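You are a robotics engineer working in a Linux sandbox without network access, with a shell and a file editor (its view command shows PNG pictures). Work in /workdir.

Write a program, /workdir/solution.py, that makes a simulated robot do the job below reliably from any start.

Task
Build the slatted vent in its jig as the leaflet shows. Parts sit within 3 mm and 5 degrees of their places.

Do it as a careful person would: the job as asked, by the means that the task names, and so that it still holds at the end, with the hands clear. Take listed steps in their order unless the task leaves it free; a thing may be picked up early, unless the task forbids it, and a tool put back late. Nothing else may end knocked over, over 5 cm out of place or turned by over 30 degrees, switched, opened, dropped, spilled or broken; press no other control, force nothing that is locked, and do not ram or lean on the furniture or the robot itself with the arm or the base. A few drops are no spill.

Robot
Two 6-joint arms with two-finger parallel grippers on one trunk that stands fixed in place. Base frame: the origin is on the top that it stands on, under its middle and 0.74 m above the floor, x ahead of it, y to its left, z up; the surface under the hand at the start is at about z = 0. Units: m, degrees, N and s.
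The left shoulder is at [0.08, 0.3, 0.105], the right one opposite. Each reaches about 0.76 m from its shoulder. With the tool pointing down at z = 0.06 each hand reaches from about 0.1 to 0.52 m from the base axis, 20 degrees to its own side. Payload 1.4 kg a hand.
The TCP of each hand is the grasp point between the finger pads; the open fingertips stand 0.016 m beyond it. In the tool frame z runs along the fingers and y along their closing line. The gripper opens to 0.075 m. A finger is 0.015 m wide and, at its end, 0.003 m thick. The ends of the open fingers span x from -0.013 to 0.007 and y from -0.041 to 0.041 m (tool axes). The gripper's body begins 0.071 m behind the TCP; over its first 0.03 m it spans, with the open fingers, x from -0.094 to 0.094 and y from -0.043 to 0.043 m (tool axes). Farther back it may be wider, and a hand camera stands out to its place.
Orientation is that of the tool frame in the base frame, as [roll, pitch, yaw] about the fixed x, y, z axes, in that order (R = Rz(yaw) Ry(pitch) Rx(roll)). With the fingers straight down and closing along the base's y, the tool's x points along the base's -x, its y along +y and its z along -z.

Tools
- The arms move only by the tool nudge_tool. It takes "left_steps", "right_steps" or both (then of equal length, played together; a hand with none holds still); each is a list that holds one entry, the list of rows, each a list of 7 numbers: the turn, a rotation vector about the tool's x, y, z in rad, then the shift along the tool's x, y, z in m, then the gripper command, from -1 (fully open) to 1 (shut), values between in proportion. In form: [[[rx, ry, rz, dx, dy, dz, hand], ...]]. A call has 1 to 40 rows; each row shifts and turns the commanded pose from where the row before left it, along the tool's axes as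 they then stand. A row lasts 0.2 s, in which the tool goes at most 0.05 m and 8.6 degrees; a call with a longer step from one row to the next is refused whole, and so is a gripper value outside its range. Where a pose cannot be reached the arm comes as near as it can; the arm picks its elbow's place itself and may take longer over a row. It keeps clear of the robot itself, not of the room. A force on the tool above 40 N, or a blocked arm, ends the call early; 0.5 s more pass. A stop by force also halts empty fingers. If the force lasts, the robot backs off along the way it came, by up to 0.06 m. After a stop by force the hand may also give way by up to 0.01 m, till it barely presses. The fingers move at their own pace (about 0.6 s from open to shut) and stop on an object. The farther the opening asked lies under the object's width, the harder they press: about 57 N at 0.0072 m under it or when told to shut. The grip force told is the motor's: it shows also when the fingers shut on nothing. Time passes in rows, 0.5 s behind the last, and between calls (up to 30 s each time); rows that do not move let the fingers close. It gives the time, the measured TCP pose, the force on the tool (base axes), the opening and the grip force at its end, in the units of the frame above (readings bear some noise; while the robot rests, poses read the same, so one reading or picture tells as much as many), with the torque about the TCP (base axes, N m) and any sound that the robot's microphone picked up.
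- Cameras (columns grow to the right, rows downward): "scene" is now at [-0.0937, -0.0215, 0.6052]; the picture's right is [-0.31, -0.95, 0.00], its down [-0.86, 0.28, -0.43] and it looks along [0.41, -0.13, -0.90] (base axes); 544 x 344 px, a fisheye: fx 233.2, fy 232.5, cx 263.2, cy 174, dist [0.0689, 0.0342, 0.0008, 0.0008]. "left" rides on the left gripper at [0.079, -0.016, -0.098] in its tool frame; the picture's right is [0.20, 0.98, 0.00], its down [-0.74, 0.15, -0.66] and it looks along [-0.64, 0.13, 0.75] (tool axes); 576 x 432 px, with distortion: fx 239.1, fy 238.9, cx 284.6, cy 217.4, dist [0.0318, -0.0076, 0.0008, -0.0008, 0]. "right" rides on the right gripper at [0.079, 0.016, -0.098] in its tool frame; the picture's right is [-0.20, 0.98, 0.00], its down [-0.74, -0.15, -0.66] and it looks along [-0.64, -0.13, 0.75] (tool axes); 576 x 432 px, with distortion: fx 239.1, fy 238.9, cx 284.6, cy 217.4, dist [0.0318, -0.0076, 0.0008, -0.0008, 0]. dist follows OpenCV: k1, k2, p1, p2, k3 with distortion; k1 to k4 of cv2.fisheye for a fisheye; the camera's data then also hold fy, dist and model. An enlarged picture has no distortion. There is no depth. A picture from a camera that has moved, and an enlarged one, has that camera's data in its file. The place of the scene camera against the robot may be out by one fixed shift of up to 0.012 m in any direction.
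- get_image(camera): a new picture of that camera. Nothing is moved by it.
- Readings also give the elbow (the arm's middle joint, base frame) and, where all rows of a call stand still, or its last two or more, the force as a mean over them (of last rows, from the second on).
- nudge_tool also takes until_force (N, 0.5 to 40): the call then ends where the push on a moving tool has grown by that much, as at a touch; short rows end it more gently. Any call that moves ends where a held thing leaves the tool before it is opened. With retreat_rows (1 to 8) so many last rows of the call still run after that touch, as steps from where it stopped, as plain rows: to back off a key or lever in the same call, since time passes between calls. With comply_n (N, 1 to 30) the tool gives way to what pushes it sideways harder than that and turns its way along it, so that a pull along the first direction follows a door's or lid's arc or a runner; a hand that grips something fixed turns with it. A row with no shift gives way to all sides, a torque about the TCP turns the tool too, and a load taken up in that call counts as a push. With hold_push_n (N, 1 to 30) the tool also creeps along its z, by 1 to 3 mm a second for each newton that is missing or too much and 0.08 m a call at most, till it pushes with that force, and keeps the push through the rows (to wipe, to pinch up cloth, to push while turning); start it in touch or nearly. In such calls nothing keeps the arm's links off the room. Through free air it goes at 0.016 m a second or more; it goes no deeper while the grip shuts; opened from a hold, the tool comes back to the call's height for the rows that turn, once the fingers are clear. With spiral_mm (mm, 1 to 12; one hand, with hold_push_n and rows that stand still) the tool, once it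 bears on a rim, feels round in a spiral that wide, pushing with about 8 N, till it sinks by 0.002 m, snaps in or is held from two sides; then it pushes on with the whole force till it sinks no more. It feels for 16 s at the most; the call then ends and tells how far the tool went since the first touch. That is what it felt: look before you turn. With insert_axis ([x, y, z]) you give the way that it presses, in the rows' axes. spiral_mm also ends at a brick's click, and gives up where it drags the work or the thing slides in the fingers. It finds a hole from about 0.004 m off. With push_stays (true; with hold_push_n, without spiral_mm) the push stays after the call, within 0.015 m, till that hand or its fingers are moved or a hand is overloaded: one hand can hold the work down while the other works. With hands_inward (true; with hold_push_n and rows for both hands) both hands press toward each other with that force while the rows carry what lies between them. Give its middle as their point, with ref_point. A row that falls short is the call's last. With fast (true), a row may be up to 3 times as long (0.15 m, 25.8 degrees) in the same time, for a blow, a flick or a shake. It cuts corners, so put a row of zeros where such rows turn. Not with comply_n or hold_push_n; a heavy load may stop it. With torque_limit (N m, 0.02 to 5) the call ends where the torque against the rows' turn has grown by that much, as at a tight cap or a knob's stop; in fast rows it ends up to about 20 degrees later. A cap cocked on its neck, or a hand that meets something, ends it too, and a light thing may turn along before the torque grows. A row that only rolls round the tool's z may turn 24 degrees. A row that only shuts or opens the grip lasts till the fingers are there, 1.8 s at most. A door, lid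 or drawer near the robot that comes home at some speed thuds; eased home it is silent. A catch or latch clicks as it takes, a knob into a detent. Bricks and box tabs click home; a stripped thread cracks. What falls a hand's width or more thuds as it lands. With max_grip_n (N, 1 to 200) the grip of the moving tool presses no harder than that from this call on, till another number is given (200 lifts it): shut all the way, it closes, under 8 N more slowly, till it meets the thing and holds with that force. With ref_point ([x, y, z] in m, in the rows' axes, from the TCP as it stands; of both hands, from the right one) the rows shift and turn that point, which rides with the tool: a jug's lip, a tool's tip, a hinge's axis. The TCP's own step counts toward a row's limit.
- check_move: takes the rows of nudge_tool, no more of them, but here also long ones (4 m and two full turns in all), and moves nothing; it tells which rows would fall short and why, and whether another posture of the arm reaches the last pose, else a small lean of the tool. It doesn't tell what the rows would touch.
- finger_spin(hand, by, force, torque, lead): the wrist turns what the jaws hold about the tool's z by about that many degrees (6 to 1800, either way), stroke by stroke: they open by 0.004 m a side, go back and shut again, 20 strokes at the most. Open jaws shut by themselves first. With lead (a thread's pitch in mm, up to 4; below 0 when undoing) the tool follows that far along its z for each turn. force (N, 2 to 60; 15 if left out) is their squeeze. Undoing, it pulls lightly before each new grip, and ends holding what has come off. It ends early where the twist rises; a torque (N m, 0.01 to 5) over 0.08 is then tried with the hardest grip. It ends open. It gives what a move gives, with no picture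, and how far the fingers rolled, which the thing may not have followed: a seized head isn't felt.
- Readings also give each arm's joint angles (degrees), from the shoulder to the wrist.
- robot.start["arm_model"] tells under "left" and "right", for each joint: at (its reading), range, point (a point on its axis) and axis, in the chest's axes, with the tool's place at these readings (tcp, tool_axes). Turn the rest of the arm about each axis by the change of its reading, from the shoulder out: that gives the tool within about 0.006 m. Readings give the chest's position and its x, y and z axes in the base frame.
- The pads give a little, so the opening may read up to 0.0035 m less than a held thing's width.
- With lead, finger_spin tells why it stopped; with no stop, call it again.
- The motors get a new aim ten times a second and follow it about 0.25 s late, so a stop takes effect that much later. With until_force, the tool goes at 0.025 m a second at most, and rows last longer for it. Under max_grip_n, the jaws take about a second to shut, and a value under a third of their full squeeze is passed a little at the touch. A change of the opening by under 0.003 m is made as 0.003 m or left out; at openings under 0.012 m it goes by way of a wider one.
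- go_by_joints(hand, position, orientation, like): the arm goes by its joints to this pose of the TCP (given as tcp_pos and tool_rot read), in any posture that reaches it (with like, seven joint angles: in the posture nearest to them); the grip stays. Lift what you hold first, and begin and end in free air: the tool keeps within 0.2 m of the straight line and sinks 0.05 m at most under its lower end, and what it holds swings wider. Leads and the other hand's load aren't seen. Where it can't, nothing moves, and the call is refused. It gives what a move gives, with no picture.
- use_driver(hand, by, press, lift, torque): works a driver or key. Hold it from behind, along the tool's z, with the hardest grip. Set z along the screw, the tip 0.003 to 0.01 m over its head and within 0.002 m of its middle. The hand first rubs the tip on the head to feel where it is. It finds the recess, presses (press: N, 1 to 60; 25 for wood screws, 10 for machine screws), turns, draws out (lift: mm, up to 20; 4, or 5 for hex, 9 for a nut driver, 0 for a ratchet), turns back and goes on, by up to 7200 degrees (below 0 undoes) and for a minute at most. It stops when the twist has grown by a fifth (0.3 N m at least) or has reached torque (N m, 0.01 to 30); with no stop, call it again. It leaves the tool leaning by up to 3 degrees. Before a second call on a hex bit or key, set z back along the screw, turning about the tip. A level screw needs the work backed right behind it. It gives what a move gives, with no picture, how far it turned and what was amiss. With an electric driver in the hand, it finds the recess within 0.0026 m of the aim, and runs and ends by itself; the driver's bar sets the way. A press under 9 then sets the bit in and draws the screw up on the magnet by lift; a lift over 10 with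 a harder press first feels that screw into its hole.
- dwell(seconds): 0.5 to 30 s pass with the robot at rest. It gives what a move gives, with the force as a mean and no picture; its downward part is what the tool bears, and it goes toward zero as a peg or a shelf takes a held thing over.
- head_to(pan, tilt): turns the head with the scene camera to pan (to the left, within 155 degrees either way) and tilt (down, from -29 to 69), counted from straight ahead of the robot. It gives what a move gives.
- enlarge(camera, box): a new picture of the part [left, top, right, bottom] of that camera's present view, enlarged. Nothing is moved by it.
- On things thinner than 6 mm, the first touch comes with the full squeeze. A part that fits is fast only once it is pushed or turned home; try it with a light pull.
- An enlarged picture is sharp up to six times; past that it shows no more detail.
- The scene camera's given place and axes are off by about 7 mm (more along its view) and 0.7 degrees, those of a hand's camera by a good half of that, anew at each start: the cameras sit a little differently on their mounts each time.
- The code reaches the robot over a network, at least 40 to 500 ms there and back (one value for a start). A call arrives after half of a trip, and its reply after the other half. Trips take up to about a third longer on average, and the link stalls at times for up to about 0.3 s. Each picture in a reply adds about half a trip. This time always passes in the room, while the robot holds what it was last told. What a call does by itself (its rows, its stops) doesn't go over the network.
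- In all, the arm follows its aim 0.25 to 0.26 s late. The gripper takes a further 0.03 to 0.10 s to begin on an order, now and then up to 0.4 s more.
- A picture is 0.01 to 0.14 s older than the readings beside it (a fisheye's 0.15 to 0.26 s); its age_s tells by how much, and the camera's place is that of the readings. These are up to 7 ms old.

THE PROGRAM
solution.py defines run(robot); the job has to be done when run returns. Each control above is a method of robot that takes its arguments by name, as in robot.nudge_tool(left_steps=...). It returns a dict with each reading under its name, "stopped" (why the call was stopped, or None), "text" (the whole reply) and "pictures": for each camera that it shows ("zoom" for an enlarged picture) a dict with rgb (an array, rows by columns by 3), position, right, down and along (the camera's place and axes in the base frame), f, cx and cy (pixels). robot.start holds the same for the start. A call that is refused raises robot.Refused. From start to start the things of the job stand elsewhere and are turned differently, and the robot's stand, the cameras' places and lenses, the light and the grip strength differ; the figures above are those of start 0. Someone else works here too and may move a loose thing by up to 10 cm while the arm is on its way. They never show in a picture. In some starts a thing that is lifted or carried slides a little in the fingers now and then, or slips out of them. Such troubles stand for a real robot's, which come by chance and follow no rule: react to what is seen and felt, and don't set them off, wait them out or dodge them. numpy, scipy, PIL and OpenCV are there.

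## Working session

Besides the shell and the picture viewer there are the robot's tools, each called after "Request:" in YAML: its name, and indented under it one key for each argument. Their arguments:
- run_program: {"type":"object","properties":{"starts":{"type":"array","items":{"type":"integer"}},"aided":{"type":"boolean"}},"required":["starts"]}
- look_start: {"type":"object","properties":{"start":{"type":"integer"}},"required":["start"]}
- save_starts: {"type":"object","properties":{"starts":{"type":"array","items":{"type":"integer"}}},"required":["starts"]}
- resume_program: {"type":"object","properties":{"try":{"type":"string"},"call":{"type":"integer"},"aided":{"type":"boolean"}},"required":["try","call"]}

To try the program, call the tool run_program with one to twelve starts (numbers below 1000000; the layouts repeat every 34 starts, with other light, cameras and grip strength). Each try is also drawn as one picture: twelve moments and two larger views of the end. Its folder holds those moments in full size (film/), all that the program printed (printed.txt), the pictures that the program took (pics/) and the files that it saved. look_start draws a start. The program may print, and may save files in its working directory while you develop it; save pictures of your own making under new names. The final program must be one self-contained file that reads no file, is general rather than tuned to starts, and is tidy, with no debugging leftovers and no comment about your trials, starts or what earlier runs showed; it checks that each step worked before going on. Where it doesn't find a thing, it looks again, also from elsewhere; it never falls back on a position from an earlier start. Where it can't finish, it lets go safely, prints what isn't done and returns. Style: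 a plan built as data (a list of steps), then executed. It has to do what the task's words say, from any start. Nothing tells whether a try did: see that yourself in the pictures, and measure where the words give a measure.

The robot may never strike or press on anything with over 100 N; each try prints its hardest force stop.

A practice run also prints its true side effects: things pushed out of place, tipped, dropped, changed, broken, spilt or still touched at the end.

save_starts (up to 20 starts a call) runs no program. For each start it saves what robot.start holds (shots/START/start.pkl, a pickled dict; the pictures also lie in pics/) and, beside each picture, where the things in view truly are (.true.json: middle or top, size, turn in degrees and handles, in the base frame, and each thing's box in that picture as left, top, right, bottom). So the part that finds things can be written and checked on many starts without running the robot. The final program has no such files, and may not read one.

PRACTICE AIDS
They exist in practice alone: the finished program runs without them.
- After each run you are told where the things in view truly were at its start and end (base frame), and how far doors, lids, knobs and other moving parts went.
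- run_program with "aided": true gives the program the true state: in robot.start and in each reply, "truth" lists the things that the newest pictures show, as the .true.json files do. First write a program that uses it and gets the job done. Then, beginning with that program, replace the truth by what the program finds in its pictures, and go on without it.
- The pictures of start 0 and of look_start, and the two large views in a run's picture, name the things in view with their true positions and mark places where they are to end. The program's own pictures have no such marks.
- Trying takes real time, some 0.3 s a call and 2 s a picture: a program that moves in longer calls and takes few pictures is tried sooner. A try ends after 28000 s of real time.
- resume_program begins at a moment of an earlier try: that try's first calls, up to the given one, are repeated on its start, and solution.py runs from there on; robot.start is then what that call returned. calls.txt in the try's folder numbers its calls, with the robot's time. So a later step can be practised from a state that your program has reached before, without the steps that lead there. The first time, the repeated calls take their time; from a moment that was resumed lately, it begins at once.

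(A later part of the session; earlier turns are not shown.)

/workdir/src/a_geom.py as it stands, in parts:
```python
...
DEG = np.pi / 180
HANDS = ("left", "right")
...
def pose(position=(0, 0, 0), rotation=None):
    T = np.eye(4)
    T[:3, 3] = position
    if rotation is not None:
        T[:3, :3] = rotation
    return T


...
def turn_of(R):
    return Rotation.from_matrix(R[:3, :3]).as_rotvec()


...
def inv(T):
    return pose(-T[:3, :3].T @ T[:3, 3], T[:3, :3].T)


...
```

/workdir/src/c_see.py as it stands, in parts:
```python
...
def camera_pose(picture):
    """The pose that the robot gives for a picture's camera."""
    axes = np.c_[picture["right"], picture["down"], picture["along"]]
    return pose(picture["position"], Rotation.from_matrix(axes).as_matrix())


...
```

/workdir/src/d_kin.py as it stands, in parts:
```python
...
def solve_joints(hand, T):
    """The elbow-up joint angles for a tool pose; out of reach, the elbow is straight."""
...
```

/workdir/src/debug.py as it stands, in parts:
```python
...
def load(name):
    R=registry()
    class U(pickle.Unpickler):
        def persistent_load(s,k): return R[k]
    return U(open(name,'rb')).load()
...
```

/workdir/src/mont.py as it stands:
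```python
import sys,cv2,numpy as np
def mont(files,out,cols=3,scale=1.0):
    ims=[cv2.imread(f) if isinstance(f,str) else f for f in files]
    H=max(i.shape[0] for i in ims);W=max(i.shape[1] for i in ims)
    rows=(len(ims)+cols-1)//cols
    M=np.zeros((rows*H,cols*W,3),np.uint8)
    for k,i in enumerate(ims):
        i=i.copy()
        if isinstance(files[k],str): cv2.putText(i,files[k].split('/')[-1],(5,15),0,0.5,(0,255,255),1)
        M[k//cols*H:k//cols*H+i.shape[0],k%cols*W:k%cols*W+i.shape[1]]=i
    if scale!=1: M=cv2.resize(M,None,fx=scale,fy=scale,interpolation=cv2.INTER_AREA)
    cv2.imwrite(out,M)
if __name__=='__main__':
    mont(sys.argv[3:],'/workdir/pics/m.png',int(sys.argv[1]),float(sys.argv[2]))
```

```bash
cd /workdir && cat > /tmp/t17.py <<'EOF'
exec(open('/workdir/src/dev.py').read())
for h in HANDS:
    M=[];B=[]
    for n in range(20):
        st=pickle.load(open(f'/workdir/shots/{n}/start.pkl','rb'))
        j=np.array(st[h+'_joint angles']); q=solve_joints(h,pose(st[h+'_tcp_pos'],Rotation.from_euler('xyz',st[h+'_tool_rot'],degrees=True).as_matrix()))/DEG
        if n<2: print(j,q)
        q=np.array([j[0],j[1],j[3],j[4],j[5],j[6]])
        T=pose(st[h+'_tcp_pos'],Rotation.from_euler('xyz',st[h+'_tool_rot'],degrees=True).as_matrix())
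        m=inv(T)@camera_pose(st['pictures'][h]); M.append(np.r_[m[:3,3]*1e3,turn_of(m)/DEG])
    print(h,np.mean(M,0),np.std(M,0))
EOF
python3 /tmp/t17.py; ./lg 015 "STEP near jamb" 200 175 | sed 's/ sup [0-9./]*//; s/inn \[[^]]*\]//; s/est-true.*//; s/held [0-9./]* \[[^]]*\]//' | awk '/INSERT/{c=1} /STEP far/{c=0} c' | head -64
```

```text
[ 0.6 25.2  0.  76.2 79.2 89.2  0.7] [-0.53 25.14 76.21 79.14  0.81 -0.73]
[ 0.5 25.2  0.  76.6 78.8 89.4  0.9] [-0.48 25.23 76.49 78.87  0.61 -0.88]
left [ 78.63 -16.58 -98.69 -34.37 -27.94  74.68] [0.84 0.94 0.27 0.05 0.04 0.06]
[ 0.5 25.9  0.  73.6 81.7 89.3 -0.3] [ 0.54 25.95 73.52 81.73 -0.69 -0.36]
[ 0.5 26.1  0.  73.5 81.7 89.3  0.8] [ 0.44 26.08 73.41 81.7  -0.72  0.84]
right [ 78.65  16.64 -98.08 -29.52 -36.22  96.8 ] [0.79 0.78 0.16 0.05 0.04 0.06]
37 90 INSERT
38 96 go l n 3 miss [-0.06 0.17 0.53 -0.54 0.43 -0.09]
39 96 look l   seat [-1.6 -0.6 37.9|0.31 0.28 0.21] 
40 99 go l n 1 miss [-0.02 0.25 0.05 -0.2 0.25 -0.02]
41 101 settle [0.01 0. 0. 0.13 -0.29 -0.01] left [-0. 0. 0. 0.08 -0.15 0.08]
43 101 look l   seat [1.3 -0.6 11.3|-0.78 -1.05 0.14] 
44 104 settle [0.02 0. 0. 0.08 0.37 0.16] left [0.01 0. 0. 0.11 -0.08 0.08]
46 104 look l   seat [1.6 -0.6 11.2|-0.94 -0.81 0.24] 
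47 108 settle [-0.14 0. 0. 0.12 0.1 0.09] left [0. 0. -0. 0.31 -0.04 -0.12]
49 108 look l   seat [1.8 -0.9 11.2|-1.01 -0.82 -0.05] 
50 111 settle [-0.14 0. 0. 0.17 0.07 -0.19] left [0. 0. 0. -0.13 0.12 0.1 ]
52 111 look l   seat [1.2 1.2 11.6|-0.55 -0.65 0.11] 
53 114 settle [-0.18 0. 0. -0.29 0.16 -0.07] left [0.07 0. 0. -0.01 -0. -0.15]
55 114 look l   seat [1.3 -0.9 11.3|-0.97 -0.76 -0.20] 
56 117 settle [-0.08 0. 0. 0.1 0.04 -0.28] left [-0. 0. 0. 0.05 -0.01 0.12]
58 117 look l   seat [1.7 0.2 11.3|-0.90 -0.64 0.27] 
59 121 lower 12.3 mm, short 6.4 others [-0.13 0.99 0.13 -0.19 0.03 -0.21] F[-1. -0. 3.]
61 121 look l   seat [1.3 0.8 5.7|0.10 -0.19 0.23] 
62 128 wiggle 0.7 F[-2. 0. 1.]
64 128 look l   seat [0.2 0.5 4.4|0.49 0.63 -0.08] 
65 135 wiggle 1.3 F[-2. -0. 2.]
67 135 look l   seat [0.4 0.3 3.6|0.57 0.67 -0.07] 
68 138 go l n 1 miss [0.02 0.03 0.16 0.34 0.07 0.06]
69 140 settle [-0.06 0. 0. -0.5 -0.15 -0.1 ] left [-0.1 0. -0. 0.01 -0.1 -0.04]
71 140 look l   seat [2.2 1.1 12.0|-0.60 -1.16 0.23] 
72 144 settle [-0.17 0. 0. -0.17 0.5 0.05] left [0.04 0. 0. 0.08 0.04 -0.07]
74 144 look l   seat [1.6 -0.6 11.8|-0.95 -1.06 -0.12] 
75 147 settle [-0.04 0. 0. 0.07 0.24 -0.17] left [0.01 0. -0. -0.09 0.1 -0.11]
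77 147 look l   seat [1.3 0.6 11.9|-0.74 -0.89 -0.08] 
78 150 settle [-0.12 0. 0. -0.19 0.2 -0.2 ] left [0.04 0. -0. 0.14 0.18 0.15]
80 150 look l   seat [1.8 -0.3 11.9|-0.96 -1.03 0.10] 
81 153 settle [-0.14 0. 0. 0.04 0.21 -0.04] left [-0.19 0. 0. 0.36 -0.2 -0.2 ]
83 153 look l   seat [3.6 -0.8 11.6|-1.38 -0.95 0.18] 
84 156 settle [-0.46 0. 0. 0.36 -0.09 -0.29] left [-0.05 0. 0. -0.4 0.07 0.08]
86 156 look l   seat [0.7 1.7 12.1|-0.56 -0.66 0.11] 
87 160 lower 12.5 mm, short 2.7 others [-0.14 1.68 -0.04 0.33 -0.26 -0.15] F[-3. 4. 2.]
89 160 look l   seat [0.0 4.6 3.6|1.36 0.43 0.03] 
90 167 wiggle 0.7 F[-2. 3. 1.]
92 167 look l   seat [0.0 4.5 3.5|1.36 0.53 -0.00] 
93 174 wiggle 1.3 F[-0. 2. 3.]
95 174 look l   seat [0.3 4.3 3.5|1.29 0.62 -0.08] 
96 178 go l n 1 miss [-0.12 -0.12 0.2 -0.02 0.05 -0.02]
97 180 settle [0.09 0. 0. -0.16 -0.14 -0.03] left [-0.1 0. 0. 0.19 -0.17 0.09]
99 180 look l   seat [1.4 -2.3 12.9|-1.31 -1.39 0.13] 
100 183 settle [0.13 0. 0. 0.36 0.37 0.25] left [0.11 0. 0. -0.25 0.21 -0.07]
102 183 look l   seat [1.3 0.9 13.3|-0.70 -1.10 -0.07] 
103 186 settle [-0.04 0. 0. -0.3 0.42 -0.12] left [0.07 0. -0. -0.14 0.02 0.05]
105 186 look l   seat [0.7 -0.1 13.2|-0.89 -0.93 -0.05] 
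106 189 settle [0. 0. 0. -0.18 0.2 -0.05] left [-0.08 0. 0. 0.11 -0.14 0. ]
108 189 look l   seat [2.1 -0.4 13.0|-1.25 -0.84 0.18] 
109 193 settle [-0.29 0. 0. 0.06 -0.06 -0.1 ] left [0.01 0. 0. -0.04 0.08 0.05]
111 193 look l   seat [1.7 -0.2 13.1|-1.06 -0.98 0.01] 
112 196 settle [-0.14 0. 0. -0.04 0.15 -0.14] left [0.02 0. 0. 0.16 -0.16 0.01]
114 196 look l   seat [1.7 -0.8 12.9|-1.35 -0.79 0.05] 
115 200 lower 14.0 mm, short 1.0 others [-0.19 2.19 -0.11 0.02 0.06 -0.16] F[-1. 2. 1.]
117 200 look l   seat [0.4 0.7 0.6|0.23 0.62 0.05] 
118 203 follow miss [-0.01 -0.28 -0.36 0.4 0.12 -0.12] F[0. -4. 1.]
120 203 look l   seat [0.4 0.8 1.1|-0.13 0.20 0.11] 
121 206 follow miss [0.04 -0.31 -0.73 0.97 0.24 -0.04] F[0. -2. 0.]
123 206 look l   seat [0.4 0.6 0.3|0.07 0.17 0.07] 
123 206 LET_GO
125 210 opening 28.0 -> 27.5 F[1. -3. 0.]
126 212 follow miss [0.03 -0.58 0.49 0.08 -0. 0.03] F[0. 0. -0.]
128 212 look l  part 0.56/288 
```

```bash
cd /workdir && f(){ ./lg 015 "STEP $1" 200 200 | sed 's/ sup [0-9./]*//; s/inn \[[^]]*\]//' | awk '/INSERT/{c=1} /SEATED/{print;exit} c' | tail -$2; }; f "left end board" 17; f "slat 6" 13; f "right short" 14; python3 src/mont.py 3 0.75 runs/015_start3/ov/{0219_0,0221_1,0458_0,0575_0,0575_1,0880_0}.jpg; ls runs/015_start3/ov | awk -F_ '$1>870' | tr '\n' ' '
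```

```text
200 324 look l  held 0.40/209 [-0.7 -0.2 0.5|-0.56 -1.48 -0.39] seat [0.3 -0.6 42.4|0.68 0.62 -0.14] est-true [0.1 -0.1 0.4] y-90.0 t2
201 329 follow miss [-0.05 -0.23 -0.55 0.7 0.1 -0.03] F[-2. 1. 1.]
203 329 look l  held 0.45/143 [-1.2 -0.0 0.5|-0.36 -1.61 -0.43] seat [-0.2 0.2 2.1|0.07 0.03 -0.22] est-true [-0.4 0.6 0.1] y-90.0 t2
204 332 follow miss [-0.06 -0.45 -0.97 1.33 -0.06 0.12] F[1. -1. 4.]
206 332 look l  held 0.45/143 [-1.2 -0.0 0.5|-0.30 -1.58 -0.45] seat [-0.2 0.2 2.0|0.09 0.00 -0.24] est-true [-0.4 0.6 0. ] y-90.0 t2
207 335 follow miss [-0.08 -0.59 -1.26 1.91 -0.01 0.16] F[0. -1. 5.]
208 341 wiggle 0.7 F[2. -1. 4.]
210 341 look l  held 0.45/152 [-1.2 -0.0 0.5|-0.21 -2.02 -0.42] seat [-0.2 0.3 1.4|0.02 -0.43 -0.40] est-true [-0.5 0.9 0.4] y-90.0 t1
211 345 follow miss [-0.02 -1.13 -1.39 2.07 0.07 0.35] F[-1. -1. 7.]
212 350 wiggle 0.7 F[-0. -1. 4.]
214 350 look l  held 0.44/151 [-1.1 0.0 0.6|-0.02 -2.39 -0.36] seat [-0.1 0.3 1.1|-0.11 -0.67 -0.37] est-true [-0.5 0.9 1.1] y-90.0 t1
214 350 LET_GO
216 354 opening 22.0 -> 22.1 F[-3. 0. -1.]
217 357 follow miss [0.03 -0.04 -0.12 0.16 -0. 0.03] F[1. -1. -1.]
219 357 look l  part 0.48/240 est-true [-0.7 0.9 0.9] y-90.0 t0
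221 357 look l  part 0.49/235 est-true [-0.7 0.7 2. ] y-90.0 t0
221 357 SEATED left end board out 0.0019551078711149885 [-0.7 0.5 2.0|0.70 -0.35 -0.03]
444 729 settle [-0.46 0. 0. 0.22 -1.53 -0.31] left [0.11 0. 0. -0.08 -0.14 0.11]
446 729 look r  held 0.61/203 [-0.2 0.3 0.4|0.01 -0.14 0.16] seat [1.3 -37.1 45.7|-0.54 -1.56 -0.09] est-true [-0. -0.6 0. ] y-89.0 t45
447 733 lower 15.7 mm, short 3.7 others [-0.04 2.71 0.1 -0.22 -0.67 -0.06] F[-2. 1. 2.]
448 736 follow miss [-0.05 -0.68 0.08 0.37 0.54 0.16] F[1. -1. -0.]
450 736 look r  held 0.61/183 [-0.4 0.3 0.4|-0.05 -0.17 0.11] seat [-1.0 -29.5 30.0|-0.61 -0.22 -0.27] est-true [-0.2 -0. 0.3] y-90.0 t45
451 739 follow miss [0.07 -0.33 0.13 -0.01 0.45 0.05] F[0. -0. -2.]
453 739 look r  held 0.49/166 [-0.1 0.1 0.2|0.28 -0.19 0.23] seat [-0.7 -19.9 19.5|-0.11 -0.28 0.03] est-true [0.2 -0.3 -0.2] y-90.0 t45
453 739 LET_GO
455 744 opening 16.0 -> 16.0 F[2. -1. -1.]
456 746 follow miss [0.03 -0.92 0.54 -0.08 0.21 0.12] F[-1. -1. -0.]
458 746 look r  part 0.33/190 est-true [0.4 0.1 0.1] y-90.0 t45
460 746 look r  part 0.17/245 est-true [-0.8 -19.1 20. ] y-90.0 t45
460 746 SEATED slat 6 out 0.00016147416804310826 [0.4 -0.3 -0.2|0.31 -0.29 -0.04]
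874 1420 settle [-0.22 0. 0. 0.01 -0.06 -0.05] left [-0.03 0. 0. 0.36 0.1 -0.11]
876 1420 look r  held 0.74/133 [-0.9 0.2 -1.9|0.59 0.12 0.01] seat [1.9 2.1 12.7|1.13 -1.58 -0.03] est-true [-0.2 -0.5 -0.3] y-90.0 t2
877 1424 settle [-0.04 0. 0. 0.43 0.2 -0.07] left [0.14 0. 0. -0.21 0.19 0.12]
879 1424 look r  held 0.73/135 [-0.9 0.2 -2.0|0.63 0.10 -0.01] seat [0.1 0.3 13.1|0.91 -1.08 -0.16] est-true [0. -0.3 0.1] y-90.0 t1
880 1428 settle [0.12 0. 0. -0.13 0.25 -0.04] left [-0.01 0. 0. -0.24 -0.02 -0.03]
882 1428 look r  held 0.72/132 [-0.9 0.2 -2.0|0.62 0.07 0.03] seat [-0.1 0.5 13.2|0.66 -1.24 -0.01] est-true [-0.2 -0.1 0.2] y-90.0 t1
883 1432 lower 14.1 mm, short 0.9 others [-0.05 2.7 -0.11 -0.05 0.06 -0.09] F[-3. -2. 0.]
885 1432 look r  held 0.72/124 [-0.8 0.0 -2.5|0.70 -0.31 0.05] seat [-0.5 -0.0 0.2|-0.49 0.43 -0.09] est-true [0.4 -0.6 -0.8] y-90.0 t1
885 1432 LET_GO
887 1436 opening 46.0 -> 45.9 F[-1. -0. -1.]
888 1439 follow miss [-0.04 -0.51 0.31 -0.29 -0.08 -0.03] F[-1. -1. -1.]
890 1439 look r  part 0.69/170 est-true [0.6 -0.2 -0.5] y-90.0 t0
892 1439 look r  part 0.68/170 est-true [0.5 -0.2 -0.3] y-90.0 t0
892 1439 SEATED right short facing out -0.0005039345306477166 [-0.4 -0.6 -0.5|0.11 0.04 -0.03]
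0873_0.jpg 0873_1.jpg 0876_0.jpg 0876_1.jpg 0879_0.jpg 0879_1.jpg 0882_0.jpg 0882_1.jpg 0885_0.jpg 0885_1.jpg 0890_0.jpg 0890_1.jpg 0892_0.jpg 0892_1.jpg [ WARN:0@0.025] global loadsave.cpp:275 findDecoder imread_('runs/015_start3/ov/0880_0.jpg'): can't open/read file: check file path/integrity
Traceback (most recent call last):
  File "/workdir/src/mont.py", line 14, in <module>
    mont(sys.argv[3:],'/workdir/pics/m.png',int(sys.argv[1]),float(sys.argv[2]))
    ~~~~^^^^^^^^^^^^^^^^^^^^^^^^^^^^^^^^^^^^^^^^^^^^^^^^^^^^^^^^^^^^^^^^^^^^^^^^
  File "/workdir/src/mont.py", line 4, in mont
    H=max(i.shape[0] for i in ims);W=max(i.shape[1] for i in ims)
  File "/workdir/src/mont.py", line 4, in <genexpr>
    H=max(i.shape[0] for i in ims);W=max(i.shape[1] for i in ims)
          ^^^^^^^
AttributeError: 'NoneType' object has no attribute 'shape'
```

View /workdir/pics/m.png

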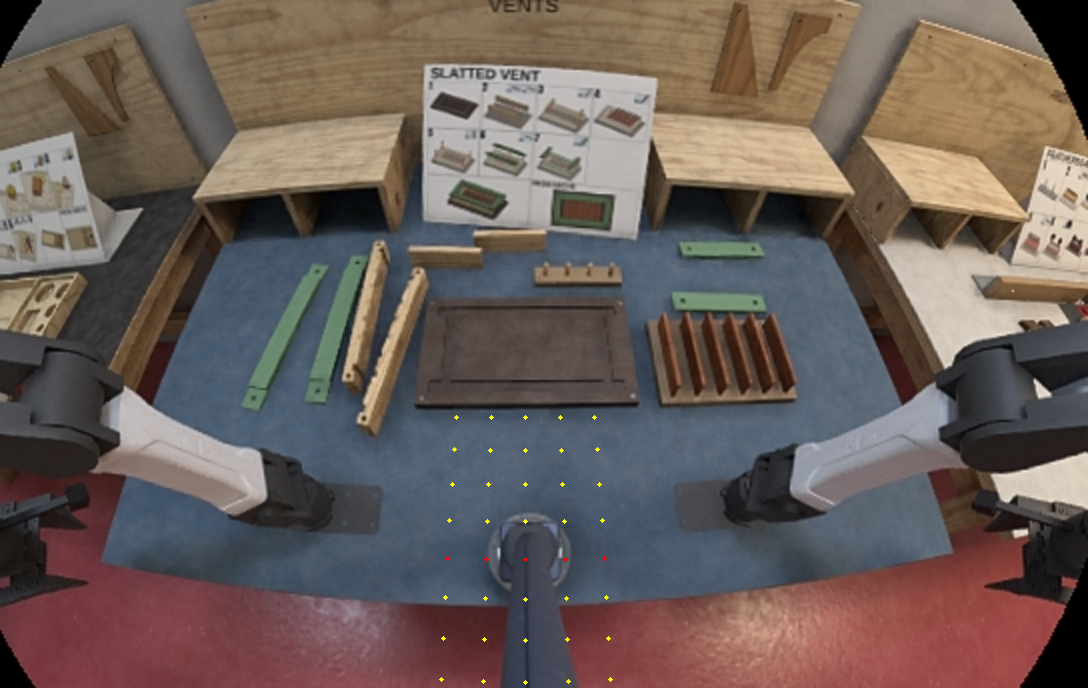

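```bash
cd /workdir && wc -l src/*.py && cat src/a_geom.py src/b_parts.py
```

```text
   184 src/a_geom.py
   127 src/b_parts.py
     9 src/build.py
   292 src/c_see.py
    61 src/d_kin.py
   119 src/debug.py
    29 src/dev.py
   230 src/e_arm.py
   187 src/f_find.py
    43 src/g_plan.py
   136 src/h_bench.py
   195 src/i_grip.py
   209 src/j_do.py
    21 src/kin0.py
    14 src/mont.py
    37 src/sim0.py
     7 src/truth.py
    16 src/x8.py
    23 src/x9.py
    45 src/xl2.py
    44 src/xlib.py
  2028 total
"""Builds the slatted vent in its jig: jambs, end boards, slats, dowels, long and short facings.

Everything on the bench is a polyhedral model whose pose is fitted to edges in the pictures.
The same fits tell where the hands truly are, so each part is steered by sight to its seat.
"""
import itertools
from collections import namedtuple

import cv2
import numpy as np
from scipy.optimize import least_squares
from scipy.spatial import ConvexHull
from scipy.spatial.transform import Rotation

MM = 1e-3
DEG = np.pi / 180
HANDS = ("left", "right")


# ---------------------------------------------------------------- poses

def pose(position=(0, 0, 0), rotation=None):
    T = np.eye(4)
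    T[:3, 3] = position
    if rotation is not None:
        T[:3, :3] = rotation
    return T


def turn(vector):
    return cv2.Rodrigues(np.array(vector, float))[0]


def turn_of(R):
    return Rotation.from_matrix(R[:3, :3]).as_rotvec()


def rot(axis, degrees):
    """A turn about the x, y or z axis, as a pose."""
    return pose(rotation=turn(np.eye(3)["xyz".index(axis)] * degrees * DEG))


def inv(T):
    return pose(-T[:3, :3].T @ T[:3, 3], T[:3, :3].T)


def apply(T, points):
    return np.asarray(points) @ T[:3, :3].T + T[:3, 3]


def step_pose(six):
    """The pose of a step given as shift and rotation vector."""
    return pose(six[:3], turn(six[3:]))


def step_between(A, B):
    """The step from A to B, in A's axes."""
    D = inv(A) @ B
    return np.r_[D[:3, 3], turn_of(D)]


def apart(A, B):
    """Distance and angle between two poses."""
    step = step_between(A, B)
    return np.linalg.norm(step[:3]), np.linalg.norm(step[3:])


def blend(A, B, share):
    return A @ step_pose(step_between(A, B) * share)


def shifted(T, offset):
    return pose(offset) @ T


def unit(vectors):
    vectors = np.asarray(vectors, float)
    return vectors / (np.linalg.norm(vectors, axis=-1, keepdims=True) + 1e-12)


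def spread(mm, degrees):
    """Covariance of a pose from standard deviations (one each, or one for every axis)."""
    return np.diag(np.r_[np.ones(3) * mm * MM, np.ones(3) * degrees * DEG] ** 2 + 1e-14)


# ---------------------------------------------------------------- shapes

def box(xs, ys, zs):
    return np.array(list(itertools.product(xs, ys, zs)), float)


def prism(outline, axis, span):
    """An outline in the other two axes, drawn out along the given one."""
    return np.array([np.insert(np.array(p, float), axis, s) for p in outline for s in span])


def rod(radius, span):
    angles = np.arange(16) * np.pi / 8
    return prism(radius * np.c_[np.cos(angles), np.sin(angles)], 2, span)


class Convex:
    """A convex solid: its corners, its face planes and its edges."""

    def __init__(self, corners):
        hull = ConvexHull(corners)
        self.corners = corners[hull.vertices]
        _, first, face = np.unique(hull.equations.round(6) + 0.0, axis=0,
                                   return_index=True, return_inverse=True)
        self.planes = hull.equations[first]
        face = face.ravel()
        self.edges = []
        for i, neighbours in enumerate(hull.neighbors):
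            for k, j in enumerate(neighbours):
                if i < j and face[i] != face[j]:
                    a, b = corners[np.delete(hull.simplices[i], k)]
                    self.edges.append((a, b, hull.equations[i, :3], hull.equations[j, :3]))


class Shape:
    """A union of convex solids (given in mm), with sample points along its true edges."""

    def __init__(self, solids, colour, holes=(), pitch=4.0):
        self.solids = [Convex(np.array(s, float) * MM) for s in solids]
        self.colour = colour
        self.corners = np.vstack([s.corners for s in self.solids])
        self.low, self.high = self.corners.min(0), self.corners.max(0)
        self.planes = np.vstack([s.planes for s in self.solids])
        self.first_plane = np.cumsum([0] + [len(s.planes) for s in self.solids[:-1]])
        rows = np.vstack([self._sample_edge(*edge, pitch * MM)
                          for solid in self.solids for edge in solid.edges])
        rows = self._true_edges(rows)
        self.is_rim = np.r_[np.zeros(len(rows), bool), np.ones(12 * len(holes), bool)]
        rows = np.vstack([rows] + [self._sample_rim(*hole) for hole in holes])
        self.points, self.reach, self.side_a, self.side_b = np.split(rows, 4, axis=1)
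        self.is_smooth = (self.side_a * self.side_b).sum(1) > np.cos(33 * DEG)

    @staticmethod
    def _sample_edge(a, b, side_a, side_b, pitch):
        length = np.linalg.norm(b - a)
        if length < 0.9 * MM:
            return np.zeros((0, 12))
        count = int(np.ceil(length / (pitch * (1 + length / 0.3))))
        points = a + np.outer((np.arange(count) + 0.5) / count, b - a)
        return np.c_[points, np.tile(np.r_[(b - a) / count / 2, side_a, side_b], (count, 1))]

    @staticmethod
    def _sample_rim(centre, radius, up):
        angles = np.arange(12) * 30 * DEG
        out = np.c_[np.cos(angles), np.sin(angles), np.zeros(12)]
        return np.c_[(np.array(centre) + out * radius) * MM, np.cross([0, 0, 1], out) * 0.6 * MM,
                     np.tile([0, 0, up], (12, 1)), -out]

    def _true_edges(self, rows):
        """Drops the samples on seams and in hollow corners, where solids meet."""
        if len(self.solids) == 1:
            return rows
        angles = (np.arange(16) + 0.5) * np.pi / 8
        u = rows[:, 6:9]
        v = np.cross(unit(rows[:, 3:6]), u)
        ring = rows[:, None, :3] + 0.05 * MM * (np.cos(angles)[:, None] * u[:, None]
                                                + np.sin(angles)[:, None] * v[:, None])
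        filled = (self.depth(ring.reshape(-1, 3)) < 0).reshape(-1, 16).sum(1)
        return rows[filled < 8]

    def depth(self, points):
        """About the distance of points from the shape; negative inside."""
        heights = points @ self.planes[:, :3].T + self.planes[:, 3]
        return np.maximum.reduceat(heights, self.first_plane, axis=1).min(1)

    def cast(self, origin, rays):
        """How many ray lengths from the origin each ray first meets the shape (inf if never)."""
        found = np.full(len(rays), np.inf)
        with np.errstate(divide="ignore", invalid="ignore"):
            t1, t2 = (self.low - origin) / rays, (self.high - origin) / rays
            leave = np.maximum(t1, t2).min(1)
            near = np.flatnonzero((np.minimum(t1, t2).max(1) <= leave) & (leave > 0))
            if len(near):
                slope = rays[near] @ self.planes[:, :3].T + 1e-15
                t = -(self.planes[:, :3] @ origin + self.planes[:, 3]) / slope
                enter = np.maximum.reduceat(np.where(slope < 0, t, -np.inf), self.first_plane, axis=1)
                leave = np.minimum.reduceat(np.where(slope > 0, t, np.inf), self.first_plane, axis=1)
                found[near] = np.where((enter < leave) & (enter > 0), enter, np.inf).min(1)
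        return found


# ---------------------------------------------------------------- the kit, in mm

# Mean and spread of each material's colour against the bench: red over blue, green, brightness (all logs).
COLOURS = {"bench": ((0, 0, -0.1), (0.09, 0.04, 0.5)),
           "jig": ((0.48, -0.065, -0.25), (0.06, 0.025, 0.4)),
           "holder": ((0.63, 0.01, -0.05), (0.08, 0.028, 0.4)),
           "pine": ((0.72, 0.07, 0.2), (0.13, 0.028, 0.45)),
           "cedar": ((1.12, -0.12, -0.5), (0.16, 0.05, 0.6)),
           "green": ((0.27, 0.3, 0), (0.1, 0.08, 0.6)),
           "paper": ((0.35, -0.01, 0.55), (0.05, 0.025, 0.25)),
           "robot": ((0.31, -0.01, -0.6), (0.07, 0.03, 0.4))}

JIG_TOP, GROOVE_FLOOR, FRAME_TOP = 18.0, 12.0, 58.0
JAMB_X, BOARD_Y, DOWEL_Y = 69.2, 122.2, 136.6
SLAT_MOUTHS = 65.7 - 34.0 * np.arange(6)
SLAT_SLIDE = 52.0
DOWEL_SLIDE = 26.0


def both(half):
    return -half, half


def jig_shape():
    top = (GROOVE_FLOOR, JIG_TOP)
    solids = [box(both(98.1), both(165.3), (0, GROOVE_FLOOR)), box(both(59.6), both(115.4), top)]
    for s in (-1, 1):
        solids += [box((s * 78.75, s * 98.1), both(165.3), top), box(both(78.75), (s * 145.9, s * 165.3), top),
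                   box(both(59.6), (s * 129.0, s * 145.9), top)]
    return Shape(solids, "jig")


def jamb_shape(side):
    """A jamb with its housings on the given side: two upright ones and six stopped ones at 45 degrees."""
    face, inner, outer, gap = (3 * side, 9 * side), 115.75, 128.6, 6.65 / np.sqrt(2)
    drop = SLAT_SLIDE / np.sqrt(2)
    low = 23 - drop - gap / 2
    solids = [box(both(145), (-9 * side, 3 * side), both(23)), box(both(inner), face, (-23, low)),
              box((-145, -outer), face, both(23)), box((outer, 145), face, both(23))]
    left = [(-inner, low), (-inner, 23)]
    for mouth in -SLAT_MOUTHS:
        foot, stop = (mouth - gap - 23 + low, low), (mouth - drop + gap / 2, low)
        solids += [prism(left + [(mouth - gap, 23), foot], 1, face),
                   prism([foot, stop, (stop[0] - gap, low + gap)], 1, face)]
        left = [stop, (mouth + gap, 23)]
    solids.append(prism(left + [(inner, 23), (inner, low)], 1, face))
    return Shape(solids, "pine", [((x, 0, 23), 4.28, 1) for x in both(DOWEL_Y)], pitch=3)


def board_shape(half, ease, taper, colour):
    """A board whose top and bottom edges are eased all round."""
    x, y, z = half
    return Shape([np.vstack([box(both(x), both(y), both(z - taper)),
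                             box(both(x - ease), both(y - ease), both(z))])], colour, pitch=3)


def dowel_shape():
    return Shape([np.vstack([rod(4.04, both(17.2)), rod(2.9, both(19))])], "pine", pitch=2)


def facing_shape(half, hole, lap, side):
    """A facing whose ends are halved; they keep the half on the given side."""
    return Shape([box(both(half), both(18), (0, 6 * side)), box(both(lap), both(18), (0, -6 * side))],
                 "green", [((x, 0, max(0, 6 * side)), 4.66, 1) for x in both(hole)])


# Twins are the turns that leave a part unchanged; play is how far off it may meet its seat and still go in.
Kind = namedtuple("Kind", "name shape count twins play grip_depth grip_offsets")
HALF_TURNS = [pose(), rot("z", 180)]
BOX_TURNS = HALF_TURNS + [rot("x", 180), rot("y", 180)]
ROD_TURNS = [rot("z", a) @ rot("x", b) for b in (0, 180) for a in range(0, 360, 15)]
LONG_GRIPS, SHORT_GRIPS = (0, 20, -20, 40, -40, 65, -65), (0, 15, -15, 35, -35)
NEAR_JAMB = Kind("near jamb", jamb_shape(1), 1, [pose()], 0.9, 24, LONG_GRIPS)
FAR_JAMB = NEAR_JAMB._replace(name="far jamb", shape=jamb_shape(-1))
BOARD = Kind("end board", board_shape((65.55, 6, 23), 1.0, 1.6, "pine"), 2, BOX_TURNS, 1.4, 20, SHORT_GRIPS)
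SLAT = Kind("slat", board_shape((65.35, 3, 24), 1.1, 2.2, "cedar"), 6, BOX_TURNS, 1.9, 12, (0, 15, -15))
DOWEL = Kind("dowel", dowel_shape(), 4, ROD_TURNS, 1.2, 11, (0,))
LONG_FACING = Kind("long facing", facing_shape(154.5, DOWEL_Y, 118, -1), 2, HALF_TURNS, 1.6, 8.5, LONG_GRIPS)
SHORT_FACING = Kind("short facing", facing_shape(87.2, JAMB_X, 50.7, 1), 2, HALF_TURNS, 1.0, 8.5, SHORT_GRIPS)
KIT = [NEAR_JAMB, FAR_JAMB, BOARD, SLAT, DOWEL, LONG_FACING, SHORT_FACING]

JIG = jig_shape()
Holder = namedtuple("Holder", "name shape kind places")
RACK = Holder("slat rack", Shape([box(both(76), both(113.8), (0, 15.7))], "holder"), SLAT,
              [pose((0, (95 - 38 * k) * MM, 28 * MM)) for k in range(6)])
BLOCK = Holder("dowel block", Shape([box(both(18.1), both(76.3), (0, 14))], "holder"), DOWEL,
               [pose((0, (57 - 38 * k) * MM, 22 * MM)) for k in range(4)])

# The bench's two shelves, from the jig; and the leaflet, from the middle of its foot.
SHELVES = [Shape([box((281, 530), side * np.array(ys), zs)], "pine", pitch=200) for side in (-1, 1)
           for ys, zs in (((248, 657), (115, 132)), ((248, 266), (0, 115)), ((441, 459), (0, 115)), ((637, 657), (0, 115)))]
BENCH_AREA = (0.34, -0.585, 0.705)
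LEAFLET = Shape([box((0, 60), both(230), (-30, 340))], "paper", pitch=200)
LEAFLET_LEAN = 23


# ---------------------------------------------------------------- the robot's own shapes, in mm

FINGERTIP = np.array([1, 0, 16]) * MM
FULL_OPENING = 0.075


def finger_shape(side, near_rail):
    """A finger with its pad at y = 0; its carriage rides on the rail near the camera or on the other."""
    tip, knee = box((-4.9, 6.6), (0, 2.8), [16]), box((-29.5, 7.8), (0.8, 7.2), [-13])
    shoulder = box((-71.5, 7.2), (4.4, 24.4), [-52.7])
    solids = [np.vstack([tip, knee]), np.vstack([knee, shoulder]), box((-93, 7.2), (4.4, 24.4), (-62, -52.7)),
              box((-27.6, 7.2) if near_rail else (-93, -44.5), (-33.5, 24.4), (-67.7, -62))]
    return Shape([solid * [1, side, 1] for solid in solids], "robot", pitch=3)


FINGERS = {hand: [finger_shape(side, (side > 0) == (hand == "left")) for side in (-1, 1)] for hand in HANDS}
PALM = Shape([box((-96, 4), both(44), (-86, -69)), rod(34, (-190, -86)) + [-44, 0, 0],
              box((-95, -70), both(16), (-112, -86))], "robot", pitch=12)
HAND_CAMERA = Shape([box((80, 112), both(16), (-130, -99)),
                     np.vstack([box([85], both(6), (-116, -104)), box([-20], both(16), (-135, -120))])],
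                    "robot", pitch=12)
STAND = [Shape([solid], "robot", pitch=200) for solid in (
    box(both(58), both(58), (0, 40)), box((-110, 30), both(35), (0, 660)),
    box((25, 100), (190, 410), (0, 10)), box((25, 100), (-410, -190), (0, 10)))]
LINK_SHAPES = [Shape([solid], "robot", pitch=30) for solid in (
    box(both(60), both(60), (-105, 40)),
    box(both(45), both(50), (-40, 305)),
    np.vstack([box((-85, 40), both(45), (-40, 60)), box((-100, -20), both(45), (270, 280))]),
    box(both(70), both(42), (-35, 110)))]
```

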